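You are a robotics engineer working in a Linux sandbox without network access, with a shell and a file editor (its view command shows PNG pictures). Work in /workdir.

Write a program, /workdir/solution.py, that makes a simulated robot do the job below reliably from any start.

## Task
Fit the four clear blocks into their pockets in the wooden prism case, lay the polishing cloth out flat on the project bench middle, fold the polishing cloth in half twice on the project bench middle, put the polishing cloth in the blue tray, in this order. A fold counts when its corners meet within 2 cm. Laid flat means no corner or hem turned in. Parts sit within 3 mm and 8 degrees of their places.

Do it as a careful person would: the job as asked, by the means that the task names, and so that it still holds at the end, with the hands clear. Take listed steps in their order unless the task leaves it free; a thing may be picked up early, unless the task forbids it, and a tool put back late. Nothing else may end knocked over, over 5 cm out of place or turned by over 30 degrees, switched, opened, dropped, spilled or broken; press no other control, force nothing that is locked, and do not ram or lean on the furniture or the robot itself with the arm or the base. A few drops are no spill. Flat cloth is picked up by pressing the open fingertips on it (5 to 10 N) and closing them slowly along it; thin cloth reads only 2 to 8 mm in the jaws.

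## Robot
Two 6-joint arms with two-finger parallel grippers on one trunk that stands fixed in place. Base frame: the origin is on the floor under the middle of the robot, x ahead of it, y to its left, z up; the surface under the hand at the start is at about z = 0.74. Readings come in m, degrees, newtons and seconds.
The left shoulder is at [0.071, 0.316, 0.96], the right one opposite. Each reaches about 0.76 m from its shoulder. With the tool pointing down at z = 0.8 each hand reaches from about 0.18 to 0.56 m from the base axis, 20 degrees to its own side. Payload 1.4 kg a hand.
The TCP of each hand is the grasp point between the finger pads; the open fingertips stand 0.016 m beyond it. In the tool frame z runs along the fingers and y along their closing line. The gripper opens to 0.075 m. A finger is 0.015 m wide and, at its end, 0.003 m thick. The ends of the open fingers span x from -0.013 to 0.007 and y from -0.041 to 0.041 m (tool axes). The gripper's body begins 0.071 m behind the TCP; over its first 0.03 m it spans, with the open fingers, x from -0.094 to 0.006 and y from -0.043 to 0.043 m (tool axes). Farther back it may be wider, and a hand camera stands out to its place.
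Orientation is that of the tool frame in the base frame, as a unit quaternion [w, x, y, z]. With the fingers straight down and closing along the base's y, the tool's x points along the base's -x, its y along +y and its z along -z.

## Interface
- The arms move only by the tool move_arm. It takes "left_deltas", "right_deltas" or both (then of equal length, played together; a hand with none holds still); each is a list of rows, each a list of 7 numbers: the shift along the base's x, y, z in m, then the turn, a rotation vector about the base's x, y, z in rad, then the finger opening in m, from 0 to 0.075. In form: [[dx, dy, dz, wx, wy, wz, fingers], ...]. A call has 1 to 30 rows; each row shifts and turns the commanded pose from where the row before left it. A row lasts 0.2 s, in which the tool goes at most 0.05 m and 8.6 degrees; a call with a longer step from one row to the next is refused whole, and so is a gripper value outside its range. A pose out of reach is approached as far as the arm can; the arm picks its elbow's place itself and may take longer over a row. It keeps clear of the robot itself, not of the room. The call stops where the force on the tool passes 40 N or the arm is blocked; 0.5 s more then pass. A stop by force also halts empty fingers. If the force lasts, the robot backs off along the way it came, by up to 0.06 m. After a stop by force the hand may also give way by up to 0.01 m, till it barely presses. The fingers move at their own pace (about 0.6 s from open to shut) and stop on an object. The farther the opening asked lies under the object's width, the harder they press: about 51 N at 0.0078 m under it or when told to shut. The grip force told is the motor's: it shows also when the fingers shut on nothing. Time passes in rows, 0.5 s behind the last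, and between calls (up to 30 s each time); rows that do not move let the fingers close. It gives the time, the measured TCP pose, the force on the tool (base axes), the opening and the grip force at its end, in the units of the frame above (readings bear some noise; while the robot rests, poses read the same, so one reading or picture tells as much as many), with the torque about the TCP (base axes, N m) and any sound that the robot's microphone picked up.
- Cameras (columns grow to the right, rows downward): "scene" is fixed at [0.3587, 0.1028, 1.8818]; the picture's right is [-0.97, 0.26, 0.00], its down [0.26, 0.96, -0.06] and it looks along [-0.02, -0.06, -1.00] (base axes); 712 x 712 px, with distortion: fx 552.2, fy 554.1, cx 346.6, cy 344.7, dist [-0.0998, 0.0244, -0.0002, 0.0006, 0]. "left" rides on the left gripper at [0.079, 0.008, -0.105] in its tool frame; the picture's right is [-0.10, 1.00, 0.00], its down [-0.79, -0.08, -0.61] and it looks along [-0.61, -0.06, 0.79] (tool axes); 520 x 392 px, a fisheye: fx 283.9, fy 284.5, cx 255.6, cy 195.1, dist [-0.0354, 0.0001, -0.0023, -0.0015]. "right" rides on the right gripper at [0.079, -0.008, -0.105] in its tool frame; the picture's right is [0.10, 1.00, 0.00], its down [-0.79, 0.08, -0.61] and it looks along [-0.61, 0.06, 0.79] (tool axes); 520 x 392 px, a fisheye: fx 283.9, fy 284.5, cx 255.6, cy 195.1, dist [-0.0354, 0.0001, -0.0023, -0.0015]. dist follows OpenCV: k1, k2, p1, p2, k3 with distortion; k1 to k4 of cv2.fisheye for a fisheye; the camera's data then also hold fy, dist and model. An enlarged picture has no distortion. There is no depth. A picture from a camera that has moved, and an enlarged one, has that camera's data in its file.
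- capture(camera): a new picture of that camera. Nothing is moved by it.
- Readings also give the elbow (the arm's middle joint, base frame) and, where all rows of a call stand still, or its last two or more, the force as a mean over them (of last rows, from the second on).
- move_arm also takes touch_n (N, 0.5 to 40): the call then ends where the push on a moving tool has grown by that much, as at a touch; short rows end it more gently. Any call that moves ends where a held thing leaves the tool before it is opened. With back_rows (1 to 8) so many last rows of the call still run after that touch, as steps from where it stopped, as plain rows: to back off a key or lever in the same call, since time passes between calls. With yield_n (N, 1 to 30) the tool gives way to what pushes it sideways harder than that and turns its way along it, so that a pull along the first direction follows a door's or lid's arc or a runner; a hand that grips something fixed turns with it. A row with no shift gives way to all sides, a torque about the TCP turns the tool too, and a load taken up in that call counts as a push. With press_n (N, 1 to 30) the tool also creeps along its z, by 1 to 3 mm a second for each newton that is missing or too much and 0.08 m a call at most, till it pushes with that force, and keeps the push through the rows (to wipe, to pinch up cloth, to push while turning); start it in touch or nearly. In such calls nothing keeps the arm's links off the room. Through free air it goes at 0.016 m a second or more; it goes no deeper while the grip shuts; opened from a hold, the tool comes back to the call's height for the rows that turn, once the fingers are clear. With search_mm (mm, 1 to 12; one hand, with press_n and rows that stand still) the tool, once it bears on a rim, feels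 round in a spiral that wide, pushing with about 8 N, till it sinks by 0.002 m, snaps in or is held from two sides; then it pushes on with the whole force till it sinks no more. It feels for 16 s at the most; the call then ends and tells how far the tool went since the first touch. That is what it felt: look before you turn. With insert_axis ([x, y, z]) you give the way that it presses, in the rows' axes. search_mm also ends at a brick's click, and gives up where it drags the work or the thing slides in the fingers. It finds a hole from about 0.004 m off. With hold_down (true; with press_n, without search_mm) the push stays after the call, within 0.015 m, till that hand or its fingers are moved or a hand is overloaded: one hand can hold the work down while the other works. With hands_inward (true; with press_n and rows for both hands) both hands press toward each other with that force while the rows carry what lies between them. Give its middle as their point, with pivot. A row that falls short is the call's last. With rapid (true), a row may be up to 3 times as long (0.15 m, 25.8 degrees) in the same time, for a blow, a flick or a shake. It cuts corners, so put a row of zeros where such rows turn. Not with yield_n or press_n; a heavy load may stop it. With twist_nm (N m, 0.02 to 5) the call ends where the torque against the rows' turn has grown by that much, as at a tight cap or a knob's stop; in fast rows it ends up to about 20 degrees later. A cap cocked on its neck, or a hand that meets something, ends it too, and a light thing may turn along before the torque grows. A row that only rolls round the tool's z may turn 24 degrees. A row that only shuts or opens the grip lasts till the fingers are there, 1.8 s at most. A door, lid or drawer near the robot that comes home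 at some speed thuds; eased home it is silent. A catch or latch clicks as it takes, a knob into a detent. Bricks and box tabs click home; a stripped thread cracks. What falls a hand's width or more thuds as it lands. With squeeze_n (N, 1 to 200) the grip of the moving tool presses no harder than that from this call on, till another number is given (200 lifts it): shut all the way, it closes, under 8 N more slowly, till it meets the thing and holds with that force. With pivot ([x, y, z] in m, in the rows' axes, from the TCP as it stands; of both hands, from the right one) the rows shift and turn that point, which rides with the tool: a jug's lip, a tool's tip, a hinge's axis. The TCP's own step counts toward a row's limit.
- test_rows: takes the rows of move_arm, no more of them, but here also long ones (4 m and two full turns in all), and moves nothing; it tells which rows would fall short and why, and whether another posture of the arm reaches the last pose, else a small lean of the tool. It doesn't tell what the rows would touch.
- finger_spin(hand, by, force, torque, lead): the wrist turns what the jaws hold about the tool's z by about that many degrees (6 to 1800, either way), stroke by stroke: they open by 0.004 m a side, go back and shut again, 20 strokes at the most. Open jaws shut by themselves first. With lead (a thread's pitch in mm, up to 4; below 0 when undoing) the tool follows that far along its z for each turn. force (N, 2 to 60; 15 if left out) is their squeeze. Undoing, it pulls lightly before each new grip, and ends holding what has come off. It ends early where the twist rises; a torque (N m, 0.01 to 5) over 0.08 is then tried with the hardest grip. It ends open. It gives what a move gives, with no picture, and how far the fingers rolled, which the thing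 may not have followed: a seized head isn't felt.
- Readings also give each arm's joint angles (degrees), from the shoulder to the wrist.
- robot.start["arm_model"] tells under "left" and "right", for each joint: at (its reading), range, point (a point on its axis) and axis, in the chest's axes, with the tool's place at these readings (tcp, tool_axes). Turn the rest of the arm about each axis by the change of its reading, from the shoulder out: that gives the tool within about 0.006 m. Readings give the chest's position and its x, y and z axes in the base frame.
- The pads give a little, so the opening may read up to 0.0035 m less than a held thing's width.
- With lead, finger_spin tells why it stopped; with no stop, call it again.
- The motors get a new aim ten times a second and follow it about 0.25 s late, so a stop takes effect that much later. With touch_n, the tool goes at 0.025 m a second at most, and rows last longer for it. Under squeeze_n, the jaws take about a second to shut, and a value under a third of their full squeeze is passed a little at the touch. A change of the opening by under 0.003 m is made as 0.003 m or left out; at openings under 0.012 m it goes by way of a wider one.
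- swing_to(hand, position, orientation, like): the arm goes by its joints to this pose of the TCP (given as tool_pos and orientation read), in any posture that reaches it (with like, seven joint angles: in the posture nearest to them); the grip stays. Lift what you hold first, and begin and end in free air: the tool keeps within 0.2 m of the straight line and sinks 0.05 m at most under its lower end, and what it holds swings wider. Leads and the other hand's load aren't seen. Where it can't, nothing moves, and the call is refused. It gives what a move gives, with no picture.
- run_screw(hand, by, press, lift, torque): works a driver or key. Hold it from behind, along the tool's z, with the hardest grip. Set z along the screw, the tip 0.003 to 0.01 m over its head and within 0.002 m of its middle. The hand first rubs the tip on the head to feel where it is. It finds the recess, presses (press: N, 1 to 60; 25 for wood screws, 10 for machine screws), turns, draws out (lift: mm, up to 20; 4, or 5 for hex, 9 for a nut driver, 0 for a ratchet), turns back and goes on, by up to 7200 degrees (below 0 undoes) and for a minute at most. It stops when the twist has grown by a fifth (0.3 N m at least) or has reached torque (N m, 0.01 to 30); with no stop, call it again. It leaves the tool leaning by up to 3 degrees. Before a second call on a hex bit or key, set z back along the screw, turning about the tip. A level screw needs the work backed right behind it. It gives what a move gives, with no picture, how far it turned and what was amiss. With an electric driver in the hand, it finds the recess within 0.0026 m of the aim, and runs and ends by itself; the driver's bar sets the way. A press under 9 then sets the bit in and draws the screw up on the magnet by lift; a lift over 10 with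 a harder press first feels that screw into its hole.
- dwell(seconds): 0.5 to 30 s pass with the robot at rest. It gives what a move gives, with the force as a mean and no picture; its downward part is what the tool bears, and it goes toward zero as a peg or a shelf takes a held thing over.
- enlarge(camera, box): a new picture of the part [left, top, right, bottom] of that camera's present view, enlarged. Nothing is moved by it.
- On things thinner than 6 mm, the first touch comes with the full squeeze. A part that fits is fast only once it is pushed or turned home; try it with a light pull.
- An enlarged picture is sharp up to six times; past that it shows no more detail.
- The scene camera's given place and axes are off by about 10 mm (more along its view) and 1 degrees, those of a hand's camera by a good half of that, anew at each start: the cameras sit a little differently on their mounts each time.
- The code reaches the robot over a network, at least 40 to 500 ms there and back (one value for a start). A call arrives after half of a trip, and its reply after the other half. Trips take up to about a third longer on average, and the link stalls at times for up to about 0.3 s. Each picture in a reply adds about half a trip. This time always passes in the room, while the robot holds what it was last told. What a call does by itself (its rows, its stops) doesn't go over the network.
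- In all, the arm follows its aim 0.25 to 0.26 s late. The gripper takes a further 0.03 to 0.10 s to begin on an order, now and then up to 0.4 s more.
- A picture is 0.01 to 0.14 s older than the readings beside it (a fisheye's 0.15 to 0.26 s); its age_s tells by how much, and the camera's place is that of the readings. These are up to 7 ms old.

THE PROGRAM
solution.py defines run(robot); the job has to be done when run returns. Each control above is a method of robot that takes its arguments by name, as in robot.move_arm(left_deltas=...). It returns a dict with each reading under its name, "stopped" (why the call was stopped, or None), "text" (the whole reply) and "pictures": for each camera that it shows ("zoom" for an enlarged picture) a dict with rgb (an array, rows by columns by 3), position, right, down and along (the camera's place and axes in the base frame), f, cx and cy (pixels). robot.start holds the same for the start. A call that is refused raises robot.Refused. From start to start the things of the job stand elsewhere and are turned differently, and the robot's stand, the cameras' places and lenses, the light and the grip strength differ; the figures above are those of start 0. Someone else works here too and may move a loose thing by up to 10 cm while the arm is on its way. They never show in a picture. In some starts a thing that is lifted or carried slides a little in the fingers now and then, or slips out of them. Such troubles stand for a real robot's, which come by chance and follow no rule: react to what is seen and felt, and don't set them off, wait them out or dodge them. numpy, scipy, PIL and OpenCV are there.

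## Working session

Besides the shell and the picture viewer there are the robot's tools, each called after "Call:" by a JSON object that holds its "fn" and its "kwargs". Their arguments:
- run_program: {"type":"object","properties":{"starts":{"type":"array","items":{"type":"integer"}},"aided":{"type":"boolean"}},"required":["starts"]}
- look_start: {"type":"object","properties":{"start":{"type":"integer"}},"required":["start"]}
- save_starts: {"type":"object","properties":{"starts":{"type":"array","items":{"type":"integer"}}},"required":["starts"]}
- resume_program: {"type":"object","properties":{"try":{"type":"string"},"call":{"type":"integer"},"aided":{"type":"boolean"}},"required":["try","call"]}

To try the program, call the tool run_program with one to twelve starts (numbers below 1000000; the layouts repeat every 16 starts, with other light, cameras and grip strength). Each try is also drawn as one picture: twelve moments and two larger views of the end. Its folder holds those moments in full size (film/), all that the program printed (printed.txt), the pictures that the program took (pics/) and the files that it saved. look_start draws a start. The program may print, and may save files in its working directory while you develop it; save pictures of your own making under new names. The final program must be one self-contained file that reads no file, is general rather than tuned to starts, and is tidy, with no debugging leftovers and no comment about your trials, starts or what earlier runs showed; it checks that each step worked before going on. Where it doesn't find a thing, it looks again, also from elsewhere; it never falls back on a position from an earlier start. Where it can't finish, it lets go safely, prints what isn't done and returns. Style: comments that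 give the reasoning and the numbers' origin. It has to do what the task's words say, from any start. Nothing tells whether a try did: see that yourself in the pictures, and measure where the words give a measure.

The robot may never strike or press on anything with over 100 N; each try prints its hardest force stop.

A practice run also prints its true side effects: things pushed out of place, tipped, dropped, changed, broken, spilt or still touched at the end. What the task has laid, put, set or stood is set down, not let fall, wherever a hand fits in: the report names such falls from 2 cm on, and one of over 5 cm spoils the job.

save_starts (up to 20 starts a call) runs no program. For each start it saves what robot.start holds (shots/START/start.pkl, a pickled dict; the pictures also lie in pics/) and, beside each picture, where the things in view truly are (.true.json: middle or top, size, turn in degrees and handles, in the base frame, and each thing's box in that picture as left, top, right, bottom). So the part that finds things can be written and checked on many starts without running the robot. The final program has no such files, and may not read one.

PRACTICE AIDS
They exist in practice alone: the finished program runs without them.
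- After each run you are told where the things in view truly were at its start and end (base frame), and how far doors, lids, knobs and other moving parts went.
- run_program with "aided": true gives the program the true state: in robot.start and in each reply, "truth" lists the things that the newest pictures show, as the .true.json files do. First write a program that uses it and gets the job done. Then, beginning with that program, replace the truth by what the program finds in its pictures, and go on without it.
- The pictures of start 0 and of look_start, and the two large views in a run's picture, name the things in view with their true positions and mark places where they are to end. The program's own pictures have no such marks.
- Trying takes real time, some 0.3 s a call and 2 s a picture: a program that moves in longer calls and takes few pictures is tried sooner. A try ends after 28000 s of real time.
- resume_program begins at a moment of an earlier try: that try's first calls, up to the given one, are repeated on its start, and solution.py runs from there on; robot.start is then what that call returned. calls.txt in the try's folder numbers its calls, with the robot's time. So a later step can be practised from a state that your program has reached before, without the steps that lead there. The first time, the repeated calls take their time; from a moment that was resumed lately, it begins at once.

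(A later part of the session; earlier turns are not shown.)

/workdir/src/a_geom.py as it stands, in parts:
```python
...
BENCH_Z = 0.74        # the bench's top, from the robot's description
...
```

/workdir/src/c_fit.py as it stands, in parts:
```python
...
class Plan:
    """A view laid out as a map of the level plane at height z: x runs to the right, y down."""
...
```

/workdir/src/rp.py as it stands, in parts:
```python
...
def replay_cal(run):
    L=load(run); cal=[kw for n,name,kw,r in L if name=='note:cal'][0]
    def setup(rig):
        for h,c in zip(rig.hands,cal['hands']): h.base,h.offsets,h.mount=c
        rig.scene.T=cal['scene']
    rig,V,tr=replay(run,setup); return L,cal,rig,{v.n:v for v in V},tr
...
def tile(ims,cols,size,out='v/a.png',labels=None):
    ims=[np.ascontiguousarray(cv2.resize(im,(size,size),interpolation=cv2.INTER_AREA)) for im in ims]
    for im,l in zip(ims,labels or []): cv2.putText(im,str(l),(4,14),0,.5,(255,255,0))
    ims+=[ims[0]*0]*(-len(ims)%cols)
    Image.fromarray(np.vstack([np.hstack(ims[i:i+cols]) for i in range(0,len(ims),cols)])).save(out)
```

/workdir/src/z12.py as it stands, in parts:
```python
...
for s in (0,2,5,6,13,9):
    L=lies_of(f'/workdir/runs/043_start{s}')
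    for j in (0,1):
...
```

```bash
cd /workdir; for s in 0 2 3 9 10 12; do echo "--- $s"; grep -v ' tips\|miss\|shut\|  up \|strayed\|^find' runs/044_start$s/log.txt | cut -c1-150; done; cd src; COLS=10 SIZE=200 python3 cm.py 044 0 2 3 9 10 12
```

```text
--- 0
lane 0.08170618696249646 middle 0.10800000000000076 left 0.29670618696249645 right -0.09815749870044005 shift -0.03513631433706349
   tray grip 0.0027 [ 0.4  -0.33  0.67]
17 == r0 share 0.16 quad [120. 296.  71. 204.] flaw 18 open 0.17 top 0.815 mid [0.44  0.079] d01,23,12,03,02,13 [ 89. 202. 188.  77. 262.  76.] 
 pair 2.38 [array([ 0.475, -0.064]), array([0.445, 0.15 ])] 11
 laid -1 0.331 [0.0022, 0.0023]
39 == r1 share 0.41 quad [421. 313. 228.  71.] flaw 40 open 0.41 top 0.771 mid [0.346 0.11 ] d01,23,12,03,02,13 [247. 214. 267. 161. 342. 117.] 
 pair 4.46 [array([ 0.303, -0.068]), array([0.4533, 0.0949])] -42
  STOP pinch stopped in row 12 (right hand): the held thing left the tool; the commanded pose is now the measured one
 laid 1 0.269 [0.0021, 0.0018]
59 == r2 share 0.91 quad [326. 306. 353. 355.] flaw 20 open 0.89 top 0.758 mid [0.467 0.066] d01,23,12,03,02,13 [344. 240. 332. 330. 421. 455.] 
off [0. 0. 0.]
      59 gap 35 at [ 0.34 -0.13] try 0 corner 3 [ 9. -1.  6.] 
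  iron right 0.0 pin 0
      63 gap 40 at [ 0.69 -0.08] try 0 corner 2 [-48.  -3.   1.] 
  iron right 67.4 pin 0
65 == m0 share 0.89 quad [322. 301. 352. 357.] flaw 23 open 0.87 top 0.756 mid [0.471 0.067] d01,23,12,03,02,13 [344. 226. 331. 329. 421. 443.] 
      65 gap 14 at [0.63 0.27] try 0 corner 1 [-3.  7.  4.] 
  iron left 0.3 pin 0
      69 gap 44 at [ 0.35 -0.14] try 1 corner 3 [-9. -7.  5.] 
  lift v 0 right 0.8 tilt 35 facing 47 lean 36
  STOP pinch stopped in row 8 (right hand): the force on the tool passed its limit at 40 N (the readings are from after the stop); the commanded pose 
      76 gap 43 at [ 0.69 -0.08] try 1 corner 2 [-16.  62.   1.] 
  lift v 1 right 3.3 tilt 22 facing -1 lean 28
84 == m1 share 0.94 quad [343. 313. 349. 360.] flaw 14 open 0.92 top 0.759 mid [0.487 0.107] d01,23,12,03,02,13 [344. 269. 323. 334. 421. 473.] 
      84 gap 14 at [0.65 0.32] try 1 corner 1 [-7.  7. 19.] 
  no stance 129.3387838714837
      84 gap 10 at [ 0.38 -0.1 ] try 2 corner 3 [ 7. -8.  4.] 
      84 gap 40 at [ 0.72 -0.02] try 2 corner 2 [-50.   1.   1.] 
  iron right 76.0 pin 0
86 == m2 share 0.94 quad [343. 313. 349. 359.] flaw 14 open 0.92 top 0.759 mid [0.487 0.107] d01,23,12,03,02,13 [344. 269. 323. 334. 421. 473.] 
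      86 gap 14 at [0.65 0.32] try 2 corner 1 [-7.  1. 19.] 
  iron left 0.4 pin 0
  STOP iron None
      90 gap 11 at [ 0.38 -0.1 ] try 2 corner 3 [-42.   5.   5.] 
      90 gap 40 at [ 0.72 -0.02] try 3 corner 2 [-20.  54.   1.] 
  lift v 3 right 34.9 tilt 10 facing 12 lean 44
100 == m3 share 0.90 quad [352. 321. 325. 331.] flaw 12 open 0.88 top 0.759 mid [0.512 0.15 ] d01,23,12,03,02,13 [329. 272. 310. 337. 421. 458.] 
      100 gap 33 at [0.67 0.37] try 3 corner 1 [-5.  8.  5.] 
  lift v 0 left 38.5 tilt 10 facing 54 lean 44
      106 top corner 1 [15. 20. -3.] 0.0014
      108 swept corner 1 [13. 22. -3.] 0.0013
      110 back corner 1 [ 9. 13.  5.] 0.0013
      113 gap 5 at [ 0.41 -0.05] try 2 corner 3 [-14. -12.   5.] 
      113 gap 40 at [0.75 0.03] try 4 corner 2 [-39.  14.   1.] 
  iron left 123.2 pin 0
115 == m4 share 0.93 quad [353. 325. 334. 346.] flaw 20 open 0.91 top 0.76 mid [0.525 0.172] d01,23,12,03,02,13 [327. 274. 317. 340. 419. 468.] 
      115 gap 21 at [0.69 0.38] try 4 corner 1 [-9.  7. 10.] 
  iron left 58.1 pin 0
      115 gap 5 at [ 0.42 -0.03] try 2 corner 3 [ 8. -7.  5.] 
      115 gap 39 at [0.76 0.04] try 5 corner 2 [-49.  -1.   1.] 
  lift v 1 left 41.0 tilt 10 facing -23 lean 44
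      122 top corner 2 [ 16. -57. -24.] 0.0019
      124 shaken corner 2 [ 52. -34. -44.] 0.0019
      126 swept corner 2 [  3. -36. -19.] 0.0019
      128 back corner 2 [ 27. -26. -45.] 0.0019
  strained [ 0.6993  0.0446  0.746  -0.4066  0.    ] [array([-23.2937,  50.    ])]
134 == m5 share 0.54 quad [345. 198. 237. 294.] flaw 46 open 0.53 top 0.788 mid [0.609 0.099] d01,23,12,03,02,13 [314. 153. 165. 338. 372. 279.] 
      134 gap 84 at [0.77 0.27] try 5 corner 1 [-9.  0.  8.] 
  no stance 1000000000.0
      134 gap 14 at [0.42 0.25] try 0 corner 0 [ 6. 18.  8.] 
  iron left 0.0 pin 0
      138 gap 138 at [ 0.44 -0.1 ] try 2 corner 3 [ 7. 64.  4.] 
  iron left 0.2 pin 0
      144 gap 119 at [ 0.79 -0.08] try 6 corner 2 [ 36. -89.   1.] 
  iron left 123.2 pin 0
146 == m6 share 0.77 quad [353. 313. 267. 309.] flaw 38 open 0.75 top 0.784 mid [0.521 0.023] d01,23,12,03,02,13 [330. 272. 224. 324. 400. 405.] 
end 146 992.3072731494904
--- 2
lane 0.2180000000000009 middle 0.2580000000000009 left 0.44502642840745577 right -0.009824003113354213 shift 0.012824003113355104
9 == r0 share 0.16 quad [119. 296.  70. 206.] flaw 20 open 0.17 top 0.815 mid [0.39  0.229] d01,23,12,03,02,13 [ 89. 202. 188.  77. 262.  76.] 
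 pair 2.28 [array([0.419, 0.088]), array([0.391, 0.303])] 12
 laid -1 0.314 [0.0022, 0.0036]
31 == r1 share 0.37 quad [ 36. 324. 250. 409.] flaw 44 open 0.37 top 0.767 mid [0.332 0.248] d01,23,12,03,02,13 [190. 225. 320. 215. 360.  95.] 
 pair 5.11 [array([0.2743, 0.0553]), array([0.4159, 0.2874])] -31
 laid 1 0.264 [0.0022, 0.0018]
47 == r2 share 0.86 quad [309. 297. 353. 348.] flaw 18 open 0.86 top 0.759 mid [0.451 0.192] d01,23,12,03,02,13 [343. 231. 348. 323. 429. 447.] 
off [0. 0. 0.]
      47 gap 13 at [0.62 0.39] try 0 corner 1 [-4. -0.  3.] 
  iron left 0.3 pin 0
      51 gap 43 at [ 0.32 -0.  ] try 0 corner 3 [ 7. 11.  6.] 
  iron left 0.0 pin 0
      55 gap 46 at [0.67 0.05] try 0 corner 2 [-70. -16.   1.] 
  iron left 65.3 pin 0
57 == m0 share 0.93 quad [346. 316. 343. 349.] flaw 13 open 0.92 top 0.758 mid [0.389 0.163] d01,23,12,03,02,13 [342. 276. 341. 330. 429. 480.] 
      57 gap 13 at [0.54 0.39] try 1 corner 1 [-4.  2.  3.] 
  lift v 2 left 0.0 tilt 35 facing 46 lean -4
  STOP pinch stopped in row 13 (left hand): the held thing left the tool; the commanded pose is now the measured one
      64 top corner 1 [ 6.  0. 22.] 0.0018
      66 swept corner 1 [ 7.  0. 23.] 0.0018
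      68 back corner 1 [ 2. -0. 24.] 0.0018
      71 gap 14 at [0.2  0.29] try 0 corner 0 [ 13. -11.  13.] 
  iron left 3.7 pin 0
      75 gap 5 at [ 0.29 -0.04] try 1 corner 3 [-12. -10.   6.] 
      75 gap 40 at [0.63 0.05] try 1 corner 2 [-37.   8.   1.] 
  lift v 3 left 2.2 tilt 22 facing -3 lean 28
      81 top corner 2 [ 17. -20. -38.] 0.0014
      83 swept corner 2 [ 14. -21. -26.] 0.0014
      85 back corner 2 [ -2. -12. -20.] 0.0014
91 == m1 share 0.93 quad [349. 312. 336. 351.] flaw 12 open 0.91 top 0.757 mid [0.41  0.171] d01,23,12,03,02,13 [339. 277. 334. 350. 442. 476.] 
      91 gap 19 at [0.55 0.4 ] try 2 corner 1 [-5.  2.  9.] 
  iron left 0.0 pin 0
      95 gap 1 at [0.22 0.3 ] try 1 corner 0 [  7. -39.   5.] 
      95 gap 2 at [ 0.32 -0.04] try 1 corner 3 [-37.  -1.   6.] 
      95 gap 43 at [0.65 0.07] try 2 corner 2 [-13.  34.   1.] 
  iron left 8.9 pin 0
101 == m2 share 0.87 quad [343. 314. 300. 356.] flaw 24 open 0.87 top 0.767 mid [0.402 0.225] d01,23,12,03,02,13 [349. 248. 327. 350. 417. 477.] 
      101 gap 1 at [0.57 0.41] try 3 corner 1 [-3.  1.  5.] 
      101 gap 4 at [0.23 0.38] try 1 corner 0 [4. 4. 5.] 
      101 gap 29 at [0.26 0.03] try 1 corner 3 [9. 7. 6.] 
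  lift v 0 left 0.3 tilt 35 facing 32 lean -4
      107 top corner 3 [10. 10.  8.] 0.0014
      109 swept corner 3 [ 5. 12.  7.] 0.0014
      111 back corner 3 [15. 10.  5.] 0.0014
      114 gap 51 at [0.61 0.07] try 3 corner 2 [-16. -49.   1.] 
  lift v 1 left 0.1 tilt 35 facing -30 lean 12
      120 top corner 2 [ 39. -19. -38.] 0.0022
      122 shaken corner 2 [ 39. -21. -37.] 0.0022
      124 swept corner 2 [ 34. -42.  22.] 0.0022
      126 back corner 2 [ 18. -28. -15.] 0.0022
131 == m3 share 0.70 quad [352. 247. 238. 354.] flaw 26 open 0.69 top 0.772 mid [0.44  0.176] d01,23,12,03,02,13 [347. 192. 246. 346. 403. 376.] 
      131 gap 107 at [0.58 0.42] try 3 corner 1 [ -5. -24.   5.] 
  lift v 2 left 0.5 tilt 35 facing 261 lean 28
      137 top corner 1 [17. -7. -3.] 0.0018
      139 swept corner 1 [15. -9. -1.] 0.0018
      141 back corner 1 [17. -8.  1.] 0.0018
      144 gap 10 at [0.25 0.33] try 1 corner 0 [-59. -39.   7.] 
      144 gap 37 at [ 0.34 -0.01] try 2 corner 3 [ 21. -18.  10.] 
  iron left 0.0 pin 0
      148 gap 91 at [0.68 0.08] try 4 corner 2 [-43. -82.   1.] 
  iron left 17.4 pin 0
  STOP iron None
154 == m4 share 0.73 quad [375. 303. 215. 346.] flaw 26 open 0.73 top 0.774 mid [0.391 0.258] d01,23,12,03,02,13 [345. 267. 192. 349. 365. 422.] 
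      154 gap 21 at [0.5  0.46] try 4 corner 1 [-4.  0.  1.] 
  iron left 0.0 pin 0
      158 gap 18 at [0.17 0.33] try 1 corner 0 [ 39. -64.   6.] 
  lift v 3 left 33.3 tilt 22 facing 320 lean -20
  STOP hover ["left hand out of reach, approached as far as the arm can: row 13 (row 13: the arm would meet the robot's body; short by 0.018 m and 7.0
      164 gap 70 at [0.31 0.  ] try 3 corner 3 [ -9. -23.  10.] 
  lift v 0 left 0.0 tilt 35 facing 50 lean 4
      170 gap 132 at [0.63 0.14] try 5 corner 2 [26. 47.  1.] 
  lift v 1 left 0.0 tilt 35 facing -28 lean -4
      176 top corner 2 [ 62. -29. -88.] 0.0018
      178 shaken corner 2 [  65.   -6. -108.] 0.0018
      180 swept corner 2 [126.  64.  -6.] 0.0018
      182 back corner 2 [ 15.  87. -17.] 0.0018
187 == m5 share 0.52 quad [279. 196. 235. 329.] flaw 34 open 0.51 top 0.786 mid [0.455 0.304] d01,23,12,03,02,13 [326. 157. 135. 235. 321. 258.] 
      187 gap 109 at [0.51 0.54] try 5 corner 1 [ -3. -33.   1.] 
  lift v 2 left 0.0 tilt 35 facing 92 lean -4
      193 top corner 1 [ 11. -17. -11.] 0.0018
      195 swept corner 1 [ 11. -17.   2.] 0.0018
      197 back corner 1 [ 14. -16.  -7.] 0.0018
      200 gap 1 at [0.25 0.3 ] try 2 corner 0 [ -9. -24.   8.] 
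      200 gap 97 at [0.49 0.05] try 4 corner 3 [-40.  41.   1.] 
  iron left 0.0 pin 0
      204 gap 175 at [0.75 0.29] try 6 corner 2 [ 45. -26.   3.] 
  iron left 64.0 pin 0
206 == m6 share 0.62 quad [271. 282. 231. 333.] flaw 20 open 0.61 top 0.785 mid [0.476 0.208] d01,23,12,03,02,13 [337. 232. 170. 242. 368. 323.] 
end 206 1724.811978816986
--- 3
lane 0.14669057106608555 middle 0.20700000000000085 left 0.36169057106608554 right -0.0011738210748469535 shift -0.0671356078590675
   tray grip 0.0026 [ 0.44 -0.35  0.84]
17 == r0 share 0.17 quad [120. 301.  72. 211.] flaw 21 open 0.17 top 0.815 mid [0.339 0.179] d01,23,12,03,02,13 [ 89. 202. 188.  77. 262.  76.] 
 pair 2.0 [array([0.341, 0.03 ]), array([0.322, 0.246])] 5
 laid -1 0.286 [0.0051, 0.002]
36 == r1 share 0.41 quad [ 99. 261. 243. 419.] flaw 48 open 0.4 top 0.776 mid [0.379 0.203] d01,23,12,03,02,13 [173. 209. 299. 228. 381.  92.] 
 pair 4.94 [array([0.3241, 0.0143]), array([0.4264, 0.2356])] -24
 laid 1 0.236 [0.0019, 0.0019]
52 == r2 share 0.94 quad [351. 337. 321. 348.] flaw 10 open 0.91 top 0.758 mid [0.44  0.149] d01,23,12,03,02,13 [339. 323. 289. 346. 434. 480.] 
off [0.0125 0.002  0.    ]
      52 gap 17 at [ 0.25 -0.04] try 0 corner 3 [ 3. -1. 10.] 
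  iron right 0.2 pin 1
      58 gap 37 at [ 0.6  -0.04] try 0 corner 2 [-28.  -1.   1.] 
  iron right 0.6 pin 1
65 == m0 share 0.91 quad [345. 308. 337. 344.] flaw 7 open 0.89 top 0.757 mid [0.48  0.094] d01,23,12,03,02,13 [336. 332. 283. 342. 448. 465.] 
      65 gap 1 at [ 0.28 -0.06] try 1 corner 3 [ 4. -3.  9.] 
      65 gap 13 at [ 0.63 -0.1 ] try 1 corner 2 [-26.   9.   1.] 
  lift v 3 left 7.5 tilt 10 facing -49 lean 44
      72 top corner 2 [ 23.  -4. -12.] 0.0019
      74 swept corner 2 [24. -0. -7.] 0.0019
      76 back corner 2 [ 23.  -7. -10.] 0.0019
      80 gap 36 at [0.67 0.25] try 0 corner 1 [-12. -18.   3.] 
  iron left 0.6 pin 1
  STOP iron None
89 == m1 share 0.54 quad [295. 172. 333. 263.] flaw 22 open 0.53 top 0.785 mid [ 0.506 -0.031] d01,23,12,03,02,13 [259. 281. 340. 138. 411. 252.] 
      89 gap 2 at [0.58 0.12] try 1 corner 1 [-2.  5.  3.] 
      89 gap 90 at [0.24 0.03] try 0 corner 0 [ 5. -3.  6.] 
  iron left 0.1 pin 1
      93 gap 169 at [ 0.33 -0.31] try 1 corner 3 [  -8. -154.    0.] 
  lift v 0 right 2.1 tilt 22 facing 40 lean 28
      99 gap 13 at [ 0.67 -0.22] try 2 corner 2 [-11. -13.   6.] 
  iron right 1.2 pin 1
107 == m2 share 0.65 quad [422. 105. 352. 392.] flaw 35 open 0.63 top 0.778 mid [ 0.473 -0.04 ] d01,23,12,03,02,13 [353. 310. 348. 170. 479. 278.] 
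      107 gap 2 at [0.6 0.1] try 1 corner 1 [-2.  4.  3.] 
      107 gap 5 at [0.25 0.05] try 1 corner 0 [6. 9. 1.] 
      107 gap 195 at [ 0.31 -0.3 ] try 2 corner 3 [ -15. -113.    1.] 
  iron right 0.0 pin 1
      113 gap 17 at [ 0.66 -0.24] try 3 corner 2 [-49. -69.   6.] 
  lift v 1 right 2.2 tilt 22 facing -20 lean 20
121 == m3 share 0.68 quad [285. 183. 370. 367.] flaw 26 open 0.66 top 0.783 mid [ 0.439 -0.1  ] d01,23,12,03,02,13 [355. 275. 351. 151. 418. 330.] 
      121 gap 113 at [0.26 0.1 ] try 1 corner 0 [ 1. 68.  2.] 
  lift v 2 right 0.0 tilt 35 facing 113 lean -4
      128 top corner 0 [ 41.  17. -21.] 0.0019
      130 swept corner 0 [33. -4. 14.] 0.0019
      132 back corner 0 [28. 45.  5.] 0.0019
      136 gap 132 at [ 0.22 -0.25] try 3 corner 3 [ 27. -53.   1.] 
  lift v 3 right 0.2 tilt 35 facing 6 lean 20
      142 top corner 3 [ 10.  -7. -64.] 0.0027
      144 swept corner 3 [ 25.  -6. -62.] 0.0027
      146 back corner 3 [ 28. -36. -21.] 0.0027
      149 gap 1 at [ 0.57 -0.29] try 4 corner 2 [  5. -18.   6.] 
      149 gap 24 at [0.6  0.06] try 1 corner 1 [-57.  -0.   4.] 
  lift v 0 left 3.6 tilt 10 facing 15 lean 28
157 == m4 share 0.66 quad [289. 209. 355. 344.] flaw 23 open 0.64 top 0.773 mid [ 0.42  -0.123] d01,23,12,03,02,13 [319. 255. 351. 190. 428. 318.] 
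      157 gap 8 at [0.54 0.05] try 2 corner 1 [-2.  6.  4.] 
      157 gap 37 at [ 0.19 -0.02] try 2 corner 0 [6. 3. 3.] 
  iron left 3.9 pin 1
  STOP iron None
      161 gap 144 at [ 0.27 -0.37] try 4 corner 3 [-41. -95.  33.] 
  iron right 0.2 pin 1
      167 gap 40 at [ 0.61 -0.3 ] try 4 corner 2 [-128. -175.  -21.] 
  iron right 0.3 pin 1
  STOP iron stopped in row 18 (right hand): the force on the tool passed its limit at 42 N (the readings are from after the stop); the commanded pose 
175 == m5 share 0.59 quad [158. 325. 282. 348.] flaw 41 open 0.58 top 0.787 mid [ 0.39  -0.193] d01,23,12,03,02,13 [283. 241. 340. 188. 419. 269.] 
      175 gap 64 at [0.24 0.02] try 3 corner 0 [3. 4. 1.] 
  lift v 1 right 0.0 tilt 35 facing 306 lean 4
      181 top corner 0 [ 9.  5. 40.] 0.0019
      183 shaken corner 0 [ 9.  6. 40.] 0.0019
      185 swept corner 0 [ 8.  3. 38.] 0.0019
      187 back corner 0 [-12.   2.  34.] 0.0019
      190 gap 175 at [ 0.09 -0.29] try 5 corner 3 [  -9. -133.    7.] 
  lift v 2 right 3.3 tilt 10 facing 353 lean -4
      196 top corner 3 [ 92.  -4. -59.] 0.002
      198 swept corner 3 [118.  21. -16.] 0.002
      200 back corner 3 [ -4. -11. -13.] 0.002
      203 gap 30 at [ 0.41 -0.44] try 5 corner 2 [ 18. -79. -48.] 
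  lift v 3 right 0.0 tilt 35 facing -97 lean -4
  STOP undo stopped in row 4 (right hand): the force on the tool passed its limit at 40 N (the readings are from after the stop); the commanded pose i
      211 gap 11 at [ 0.56 -0.12] try 2 corner 1 [ -3. -67.   2.] 
213 == m6 share 0.52 quad [113. 321. 288. 339.] flaw 30 open 0.51 top 0.787 mid [ 0.38  -0.245] d01,23,12,03,02,13 [284. 157. 313. 230. 366. 297.] 
end 213 1638.992615699768
--- 9
lane 0.2240000000000009 middle 0.2640000000000009 left 0.5050475396938505 right 0.006214148714205059 shift 0.0027858512857958373
9 == r0 share 0.17 quad [117. 301.  76. 212.] flaw 24 open 0.17 top 0.815 mid [0.339 0.229] d01,23,12,03,02,13 [ 89. 202. 188.  77. 262.  76.] 
 pair 1.85 [array([0.356, 0.094]), array([0.3409, 0.3201])] 6
  STOP pinch stopped in row 13 (left hand): the held thing left the tool; the commanded pose is now the measured one
 laid -1 0.343 [0.0025, 0.0021]
33 == r1 share 0.41 quad [ 28. 302. 310. 403.] flaw 39 open 0.42 top 0.771 mid [0.349 0.236] d01,23,12,03,02,13 [280. 248. 298. 233. 350.  66.] 
 pair 4.62 [array([0.273, 0.066]), array([0.4428, 0.23  ])] -44
 laid 1 0.251 [0.0023, 0.0017]
50 == r2 share 0.83 quad [322. 265. 342. 357.] flaw 21 open 0.83 top 0.763 mid [0.462 0.22 ] d01,23,12,03,02,13 [345. 232. 284. 278. 401. 397.] 
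 pair 3.69 [array([0.5653, 0.0765]), array([0.5976, 0.3509])] 1
 laid 1 0.285 [0.0019, 0.0019]
68 == r3 share 0.79 quad [247. 289. 369. 352.] flaw 27 open 0.81 top 0.774 mid [0.484 0.191] d01,23,12,03,02,13 [342. 233. 337. 317. 412. 451.] 
 pair 4.08 [array([0.6039, 0.0789]), array([0.5981, 0.3753])] 9
  STOP pinch stopped in row 13 (left hand): the held thing left the tool; the commanded pose is now the measured one
 laid 1 0.306 [0.0019, 0.0019]
87 == r4 share 0.73 quad [309. 227. 321. 340.] flaw 29 open 0.72 top 0.768 mid [0.47  0.185] d01,23,12,03,02,13 [343. 146. 339. 327. 352. 443.] 
 pair 4.06 [array([0.572, 0.066]), array([0.6158, 0.3496])] -7
 laid 1 0.281 [0.0021, 0.0019]
off [ 0.0202 -0.0513  0.    ]
      100 gap 46 at [ 0.35 -0.02] try 0 corner 3 [-126.  -42.    1.] 
  iron left 0.0 pin 1
   no pin
  STOP hover ['left hand out of reach, approached as far as the arm can: row 8 (row 8: the arm would meet the other arm; short by 0.031 m and 3.0 degr
  STOP out of reach ['left hand out of reach, approached as far as the arm can: row 1 (row 1: the arm would meet the other arm; short by 0.018 m and 2
  STOP iron None
      105 gap 93 at [0.7  0.04] try 0 corner 2 [-68.  13.   6.] 
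  iron right 64.7 pin 1
107 == m0 share 0.63 quad [191. 335. 335. 270.] flaw 17 open 0.63 top 0.78 mid [0.495 0.183] d01,23,12,03,02,13 [344. 118. 339. 238. 349. 331.] 
      107 gap 20 at [0.64 0.37] try 0 corner 1 [33. 32.  3.] 
  iron left 0.5 pin 1
      113 gap 13 at [0.3  0.29] try 0 corner 0 [35. -7. 11.] 
  iron left 0.0 pin 1
      119 gap 90 at [ 0.38 -0.05] try 1 corner 3 [-91. -46.   1.] 
  lift v 1 left 0.1 tilt 35 facing -122 lean -12
      125 top corner 3 [  9. -74. -71.] 0.0017
      127 shaken corner 3 [ 37. -55. -70.] 0.0017
      129 swept corner 3 [52.  0. 13.] 0.0017
      131 back corner 3 [ 12.   6. -27.] 0.0017
      134 gap 104 at [0.73 0.03] try 1 corner 2 [-62.  53.   5.] 
  lift v 2 left 3.9 tilt 10 facing -8 lean 36
144 == m1 share 0.63 quad [221. 226. 327. 364.] flaw 29 open 0.62 top 0.776 mid [0.474 0.127] d01,23,12,03,02,13 [349. 162. 322. 219. 295. 418.] 
      144 gap 9 at [0.52 0.39] try 1 corner 1 [46. -5.  5.] 
      144 gap 1 at [0.29 0.12] try 1 corner 0 [ 10. -46.   6.] 
      144 gap 119 at [ 0.55 -0.11] try 2 corner 3 [-45. -40.  12.] 
  iron right 0.0 pin 1
      149 gap 147 at [0.79 0.15] try 2 corner 2 [-39. -82.   1.] 
  iron left 64.1 pin 1
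151 == m2 share 0.74 quad [351. 257. 320. 328.] flaw 31 open 0.74 top 0.77 mid [0.519 0.043] d01,23,12,03,02,13 [345. 187. 334. 325. 321. 489.] 
      151 gap 8 at [0.54 0.32] try 1 corner 1 [48. -5.  6.] 
      151 gap 25 at [0.29 0.07] try 1 corner 0 [ 24. -40.   6.] 
  lift v 3 left 1.0 tilt 35 facing 343 lean 20
      157 top corner 0 [ 46. -41.   9.] 0.0017
      159 swept corner 0 [ 36. -41.  18.] 0.0017
      161 back corner 0 [ 36. -42.  18.] 0.0017
      164 gap 2 at [ 0.54 -0.17] try 3 corner 3 [-58. -35.   2.] 
      164 gap 109 at [0.79 0.07] try 3 corner 2 [-66.  10.   1.] 
  no stance 72.51926869228299
166 == m3 share 0.71 quad [322. 261. 319. 299.] flaw 37 open 0.71 top 0.77 mid [0.499 0.046] d01,23,12,03,02,13 [321. 189. 333. 319. 343. 465.] 
      166 gap 2 at [0.52 0.3 ] try 1 corner 1 [46. 16.  5.] 
      166 gap 42 at [0.25 0.07] try 2 corner 0 [ 13. -46.   8.] 
  iron left 0.0 pin 1
      172 gap 43 at [ 0.49 -0.19] try 3 corner 3 [-31. -38.   2.] 
  lift v 1 right 7.6 tilt 10 facing 70 lean 44
      178 top corner 3 [ -3. -17.  -1.] 0.0019
      180 shaken corner 3 [ -5. -15.   2.] 0.0019
      182 swept corner 3 [ -2. -20.   3.] 0.0019
      184 back corner 3 [ -4. -18.   6.] 0.0019
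      187 gap 61 at [0.75 0.04] try 4 corner 2 [-79.   1.   1.] 
  iron left 127.4 pin 1
189 == m4 share 0.68 quad [292. 212. 339. 314.] flaw 39 open 0.68 top 0.77 mid [0.509 0.015] d01,23,12,03,02,13 [349. 170. 338. 294. 325. 463.] 
      189 gap 7 at [0.53 0.28] try 1 corner 1 [50. -6.  6.] 
      189 gap 13 at [0.3  0.03] try 3 corner 0 [ 12. -45.   2.] 
  lift v 2 left 4.4 tilt 10 facing 358 lean 20
      195 gap 46 at [ 0.55 -0.21] try 4 corner 3 [-43.   9.   8.] 
  iron right 0.0 pin 1
      199 gap 110 at [0.79 0.05] try 5 corner 2 [-66.  -8.   1.] 
  lift v 3 right 39.1 tilt 10 facing 18 lean 44
      206 top corner 2 [-34.  20. -57.] 0.0021
      208 swept corner 2 [-21.  12. -51.] 0.0021
      210 back corner 2 [-46.  -0. -16.] 0.0021
216 == m5 share 0.65 quad [337. 267. 305. 273.] flaw 24 open 0.66 top 0.772 mid [ 0.559 -0.01 ] d01,23,12,03,02,13 [308. 165. 304. 309. 258. 461.] 
      216 gap 19 at [0.55 0.25] try 1 corner 1 [ 48. -22.   4.] 
  lift v 0 left 3.9 tilt 10 facing 294 lean 36
      222 gap 57 at [ 0.34 -0.02] try 4 corner 0 [ -9. -41.  33.] 
  iron left 0.0 pin 1
      228 gap 26 at [ 0.61 -0.24] try 5 corner 3 [-44.   9.   1.] 
  lift v 1 right 3.1 tilt 35 facing 132 lean -4
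      235 top corner 3 [-2. -5.  4.] 0.0017
      237 shaken corner 3 [-24. -34. -28.] 0.0017
      239 swept corner 3 [-19. -14. -21.] 0.0017
      241 back corner 3 [-29. -20.   1.] 0.0017
      245 gap 128 at [0.83 0.04] try 6 corner 2 [-92. -17.   1.] 
  iron left 127.4 pin 1
247 == m6 share 0.65 quad [297. 224. 330. 300.] flaw 25 open 0.64 top 0.777 mid [ 0.555 -0.048] d01,23,12,03,02,13 [307. 160. 321. 280. 265. 455.] 
end 247 2065.7033314704895
--- 10
lane 0.13396097736984527 middle 0.10800000000000076 left 0.34896097736984527 right -0.05973536032930701 shift -0.05
   tray grip 0.0027 [ 0.15 -0.23  0.56]
17 == r0 share 0.16 quad [114. 297.  75. 208.] flaw 20 open 0.16 top 0.817 mid [0.438 0.08 ] d01,23,12,03,02,13 [ 90. 194. 183.  77. 255.  76.] 
 pair 2.13 [array([ 0.464, -0.067]), array([0.4385, 0.1483])] 7
  STOP pinch stopped in row 12 (right hand): the held thing left the tool; the commanded pose is now the measured one
 laid -1 0.286 [0.0022, 0.0022]
37 == r1 share 0.37 quad [419. 199. 261. 126.] flaw 38 open 0.37 top 0.772 mid [0.323 0.176] d01,23,12,03,02,13 [179. 234. 291. 135. 369. 149.] 
 pair 3.34 [array([ 0.313, -0.028]), array([0.4207, 0.1849])] -27
 laid 1 0.281 [0.0019, 0.0016]
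56 == r2 share 0.90 quad [339. 294. 340. 354.] flaw 7 open 0.88 top 0.758 mid [0.462 0.105] d01,23,12,03,02,13 [347. 268. 348. 337. 445. 472.] 
off [-0.006  -0.0031  0.    ]
      56 gap 17 at [0.64 0.3 ] try 0 corner 1 [3. 0. 2.] 
  iron left 0.3 pin 0
      60 gap 15 at [ 0.33 -0.08] try 0 corner 3 [-19.   4.   1.] 
  iron left 0.0 pin 0
      65 gap 48 at [ 0.68 -0.04] try 0 corner 2 [-14.  30.   1.] 
  iron right 68.6 pin 0
67 == m0 share 0.91 quad [341. 299. 345. 355.] flaw 9 open 0.9 top 0.758 mid [0.477 0.133] d01,23,12,03,02,13 [347. 268. 345. 332. 436. 475.] 
      67 gap 11 at [0.65 0.33] try 1 corner 1 [ 4. -0.  2.] 
      67 gap 17 at [ 0.35 -0.06] try 1 corner 3 [ 2. -4.  1.] 
  lift v 2 left 0.0 tilt 35 facing -116 lean -4
      73 top corner 3 [17. -2. 23.] 0.0016
      75 swept corner 3 [16. -2. 23.] 0.0016
      77 back corner 3 [12. -3. 24.] 0.0016
      80 gap 43 at [ 0.7  -0.01] try 1 corner 2 [-49. -13.   1.] 
  lift v 3 right 8.3 tilt 10 facing 10 lean 44
      87 top corner 2 [-20.  -4.  -7.] 0.0019
      89 swept corner 2 [-21.  -1.  -8.] 0.0019
      91 back corner 2 [-21.  -4.  -8.] 0.0019
97 == m1 share 0.91 quad [346. 298. 342. 354.] flaw 8 open 0.9 top 0.76 mid [0.484 0.097] d01,23,12,03,02,13 [348. 266. 339. 332. 429. 475.] 
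      97 gap 15 at [0.65 0.31] try 1 corner 1 [3. 0. 2.] 
  lift v 0 left 7.9 tilt 22 facing 237 lean -20
      103 top corner 1 [ 2. -9. 12.] 0.0016
      105 swept corner 1 [  2. -10.  11.] 0.0016
      107 back corner 1 [  2. -10.  12.] 0.0016
      110 gap 16 at [ 0.37 -0.1 ] try 2 corner 3 [-20.   6.   1.] 
  iron right 0.0 pin 0
      114 gap 49 at [ 0.72 -0.04] try 2 corner 2 [-21.  27.   1.] 
  iron left 126.5 pin 0
116 == m2 share 0.91 quad [348. 305. 340. 345.] flaw 19 open 0.89 top 0.76 mid [0.498 0.121] d01,23,12,03,02,13 [326. 268. 331. 338. 426. 465.] 
      116 gap 29 at [0.67 0.33] try 2 corner 1 [ 4.  4. 12.] 
  iron left 3.0 pin 0
      120 gap 12 at [ 0.39 -0.08] try 3 corner 3 [ 1. 13.  1.] 
      120 gap 47 at [ 0.73 -0.02] try 3 corner 2 [-43.  43.   1.] 
  lift v 1 right 9.6 tilt 10 facing 9 lean 44
130 == m3 share 0.88 quad [345. 299. 343. 325.] flaw 22 open 0.87 top 0.764 mid [0.478 0.133] d01,23,12,03,02,13 [315. 265. 340. 337. 424. 465.] 
      130 gap 35 at [0.62 0.36] try 3 corner 1 [1. 5. 4.] 
  lift v 2 left 0.1 tilt 35 facing 36 lean 12
  STOP pinch stopped in row 8 (left hand): the force on the tool passed its limit at 40 N (the readings are from after the stop); the commanded pose i
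      137 top corner 1 [27.  5. -0.] 0.0019
      139 swept corner 1 [26.  6.  4.] 0.0019
      141 back corner 1 [26. -6.  1.] 0.0019
      144 gap 11 at [ 0.41 -0.08] try 3 corner 3 [-15.  -0.   1.] 
      144 gap 48 at [0.74 0.04] try 4 corner 2 [-34.  11.   1.] 
  iron left 79.5 pin 0
146 == m4 share 0.87 quad [348. 296. 349. 316.] flaw 21 open 0.87 top 0.761 mid [0.488 0.145] d01,23,12,03,02,13 [338. 264. 320. 341. 429. 460.] 
      146 gap 33 at [0.62 0.38] try 4 corner 1 [ 2. -3.  6.] 
  iron left 0.1 pin 0
      150 gap 9 at [ 0.41 -0.06] try 3 corner 3 [-5. -0.  1.] 
      150 gap 46 at [0.74 0.05] try 5 corner 2 [-35.  10.   1.] 
  lift v 3 left 39.9 tilt 10 facing -10 lean 44
      157 top corner 2 [  6. -16. -46.] 0.0016
      159 swept corner 2 [  4. -21. -40.] 0.0016
      161 back corner 2 [ -8. -15. -24.] 0.0016
167 == m5 share 0.85 quad [353. 284. 329. 322.] flaw 27 open 0.84 top 0.757 mid [0.513 0.142] d01,23,12,03,02,13 [347. 262. 317. 342. 438. 455.] 
      167 gap 44 at [0.62 0.4 ] try 5 corner 1 [  1. -17.   5.] 
  lift v 0 left 6.6 tilt 10 facing 71 lean 36
      173 top corner 1 [  6. -14.   9.] 0.0019
      175 swept corner 1 [  6. -13.   9.] 0.0019
      177 back corner 1 [  5. -14.  10.] 0.0019
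      180 gap 8 at [ 0.45 -0.07] try 3 corner 3 [-13.  -5.   1.] 
      180 gap 48 at [0.77 0.08] try 6 corner 2 [-30.   4.   1.] 
  iron left 126.5 pin 0
182 == m6 share 0.87 quad [351. 299. 341. 317.] flaw 22 open 0.87 top 0.764 mid [0.519 0.158] d01,23,12,03,02,13 [338. 265. 323. 342. 436. 458.] 
end 182 1213.438108921051
--- 12
lane 0.16681375886909808 middle 0.2520000000000009 left 0.3818137588690981 right 0.11839898552543933 shift -0.16658522665634123
   tray grip 0.0027 [-0.23 -0.39  0.8 ]
17 == r0 share 0.17 quad [108. 301.  68. 231.] flaw 15 open 0.18 top 0.81 mid [0.395 0.223] d01,23,12,03,02,13 [ 90. 222. 204.  79. 283.  75.] 
 pair 2.36 [array([0.426, 0.071]), array([0.391, 0.292])] 13
 laid -1 0.33 [0.0017, 0.0017]
39 == r1 share 0.36 quad [135. 214. 231. 443.] flaw 57 open 0.36 top 0.776 mid [0.338 0.214] d01,23,12,03,02,13 [153. 211. 293. 176. 366.  88.] 
 pair 4.62 [array([0.273, 0.011]), array([0.4053, 0.2316])] -32
 laid 1 0.24 [0.0025, 0.0017]
55 == r2 share 0.93 quad [344. 325. 337. 345.] flaw 12 open 0.91 top 0.766 mid [0.437 0.171] d01,23,12,03,02,13 [332. 279. 338. 328. 445. 457.] 
off [0. 0. 0.]
      55 gap 20 at [0.26 0.33] try 0 corner 0 [ 8.  0. 10.] 
  iron left 0.3 pin 0
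      59 gap 29 at [ 0.27 -0.02] try 0 corner 3 [ 11. -50.  27.] 
  iron right 0.0 pin 0
67 == m0 share 0.93 quad [346. 321. 330. 355.] flaw 10 open 0.91 top 0.766 mid [0.401 0.205] d01,23,12,03,02,13 [349. 274. 329. 342. 458. 454.] 
      67 gap 0 at [0.23 0.37] try 1 corner 0 [11.  6.  2.] 
      67 gap 37 at [0.23 0.02] try 1 corner 3 [-4. -0. 26.] 
  lift v 0 left 1.5 tilt 35 facing 28 lean -4
      73 top corner 3 [-4. -4. 10.] 0.0021
      75 swept corner 3 [-5. -5. 11.] 0.0021
      77 back corner 3 [-4. -4. 11.] 0.0021
      80 gap 19 at [0.58 0.01] try 0 corner 2 [-10. -31.   1.] 
  iron right 1.4 pin 0
88 == m1 share 0.95 quad [339. 342. 349. 338.] flaw 12 open 0.93 top 0.758 mid [0.436 0.134] d01,23,12,03,02,13 [345. 297. 341. 328. 475. 451.] 
      88 gap 1 at [0.27 0.29] try 1 corner 0 [9. 1. 1.] 
      88 gap 27 at [ 0.27 -0.06] try 2 corner 3 [-11.  -2.  18.] 
  iron right 0.1 pin 0
  STOP iron None
      94 gap 12 at [ 0.62 -0.05] try 1 corner 2 [  5. -26.   1.] 
  lift v 1 left 3.9 tilt 10 facing -36 lean 36
      101 top corner 2 [ 37.  22. -22.] 0.0017
      103 shaken corner 2 [ 38.  24. -19.] 0.0017
      105 swept corner 2 [45. -1. 25.] 0.0017
      107 back corner 2 [34. 32. -6.] 0.0017
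113 == m2 share 0.74 quad [367. 268. 220. 362.] flaw 63 open 0.72 top 0.773 mid [0.43  0.053] d01,23,12,03,02,13 [349. 310. 244. 338. 476. 395.] 
      113 gap 103 at [0.52 0.3 ] try 0 corner 1 [ 5. -9.  5.] 
  iron left 0.0 pin 0
      117 gap 11 at [0.2  0.17] try 1 corner 0 [ 28. -33.   2.] 
      117 gap 23 at [ 0.32 -0.15] try 3 corner 3 [-20. -22.  14.] 
  lift v 2 left 1.6 tilt 35 facing -120 lean 12
      125 gap 14 at [ 0.65 -0.03] try 2 corner 2 [30. 58.  1.] 
  iron left 71.2 pin 0
127 == m3 share 0.99 quad [351. 340. 345. 350.] flaw 7 open 0.97 top 0.754 mid [0.433 0.117] d01,23,12,03,02,13 [354. 349. 342. 350. 498. 489.] 
      127 gap 3 at [0.53 0.34] try 1 corner 1 [5. 6. 5.] 
      127 gap 0 at [0.21 0.2 ] try 1 corner 0 [9. 0. 2.] 
      127 gap 4 at [ 0.34 -0.12] try 4 corner 3 [-3. -6. 14.] 
      127 gap 6 at [0.67 0.02] try 3 corner 2 [-4.  6.  1.] 
end 127 837.8578252792358
```

View /workdir/v/a.png

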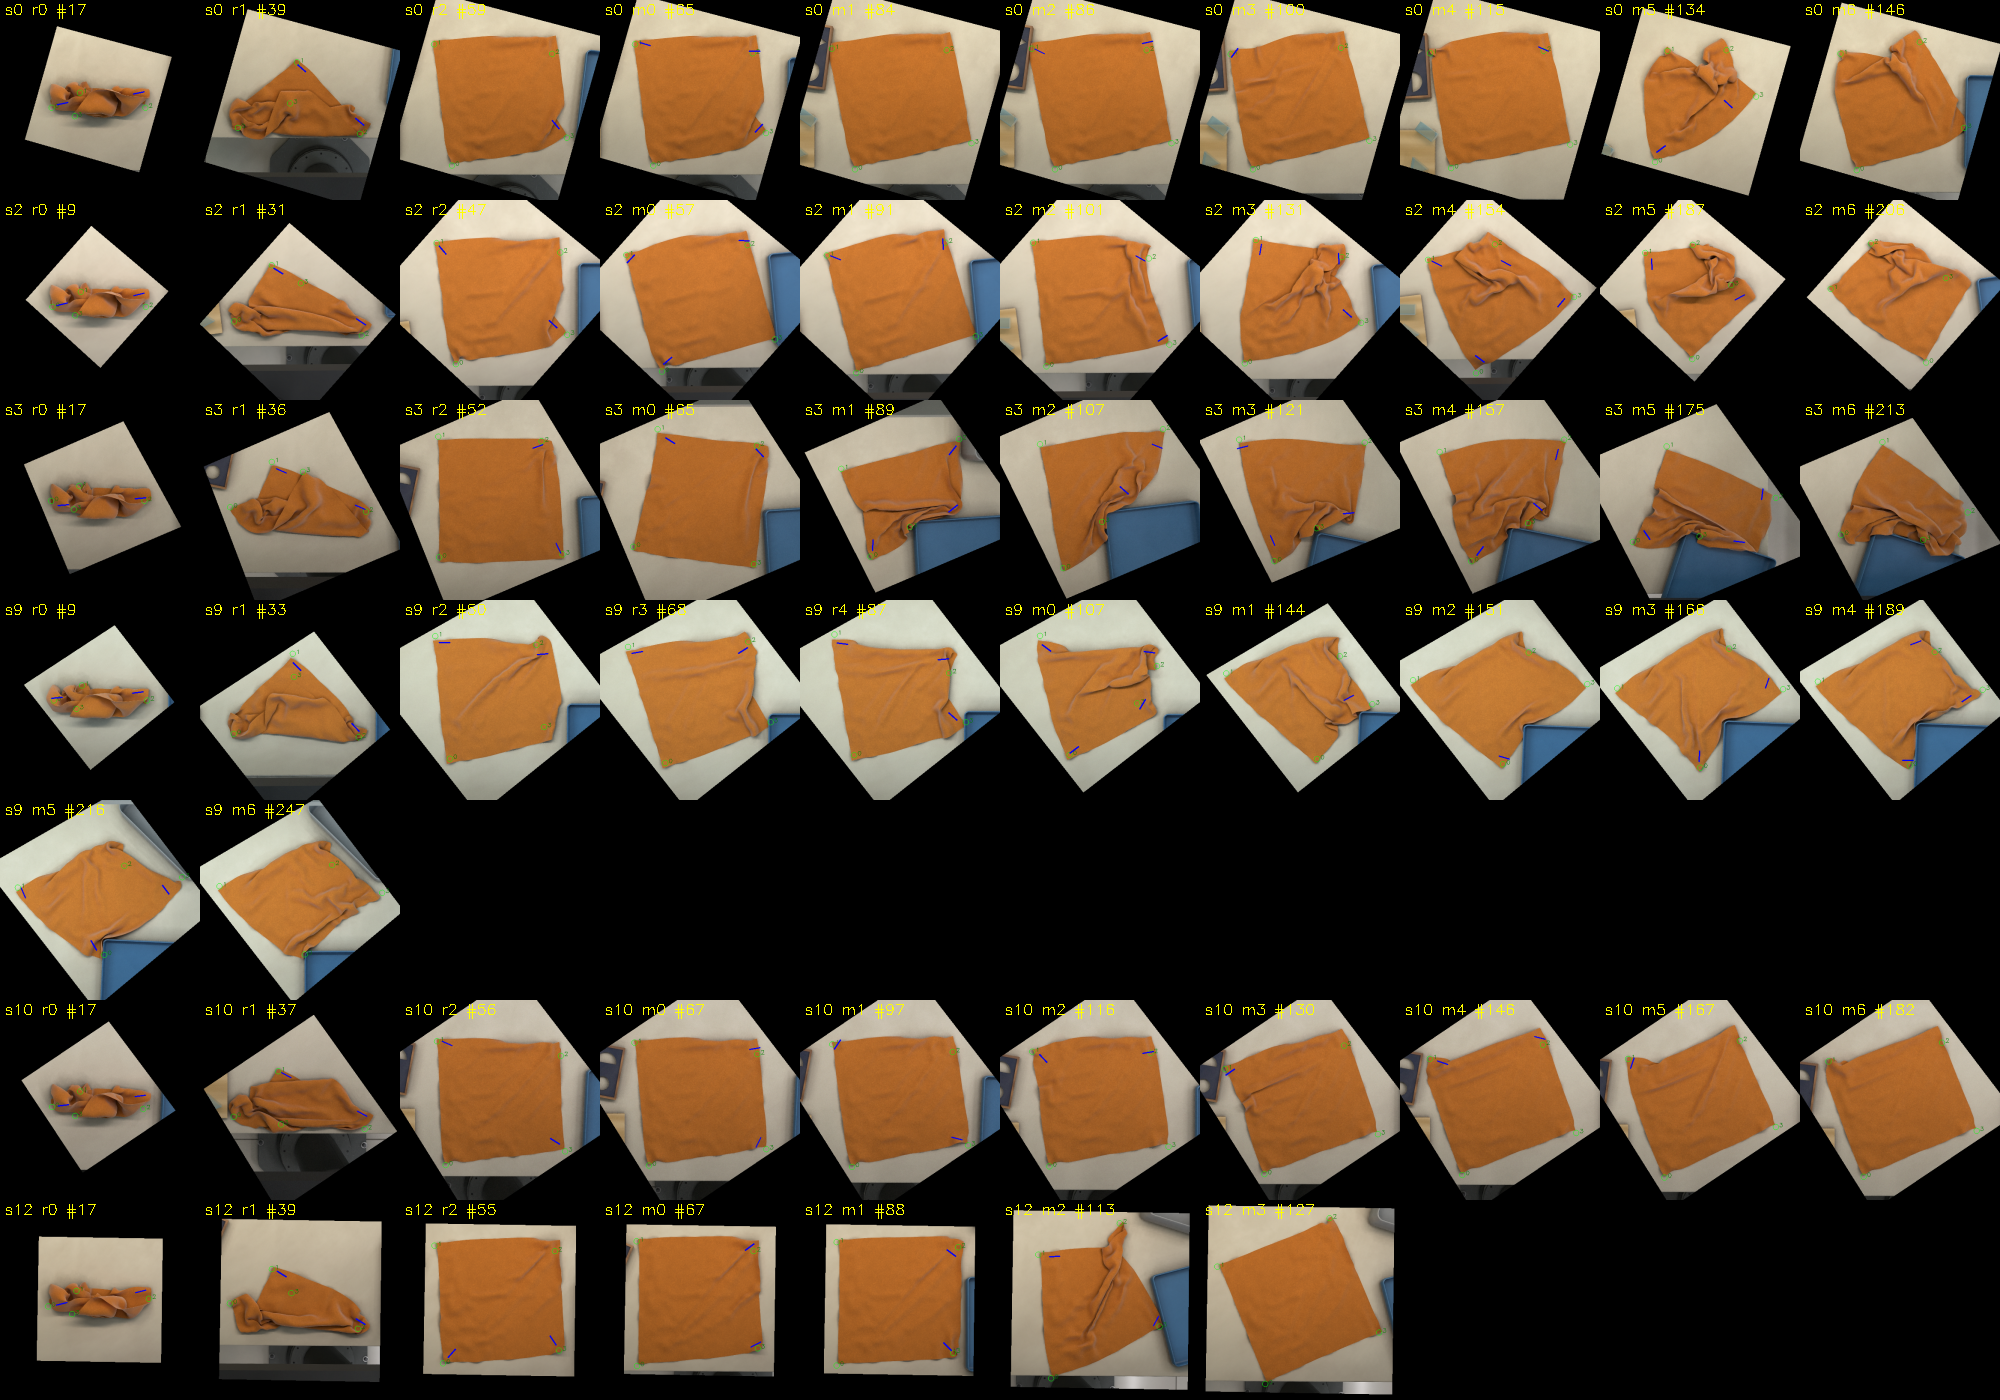

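```bash
cd /workdir
cd src; cat > z14.py <<'E'
from rp import *
ims=[];labels=[]
for s in (9,6):
    L,cal,rig,V,tr=replay_cal(f'/workdir/runs/043_start{s}')
    vs=[v for v in V.values() if v.hand is None and v.rgb.shape[0]==712 and abs(v.f[0]-rig.scene.f[0])<5]
    vs=vs[-11:]
    for v in vs[::2]:
        p=Plan(v,(0.1,-0.45),(1.0,0.45),0.003,BENCH_Z+0.05); ims.append(np.ascontiguousarray(p.rgb.astype(np.uint8).transpose(1,0,2)[::-1,::-1])); labels.append(f's{s} {v.n}')
tile(ims,6,330,'/workdir/v/a.png',labels)
E
python3 z14.py
```

```text
(no output)
```

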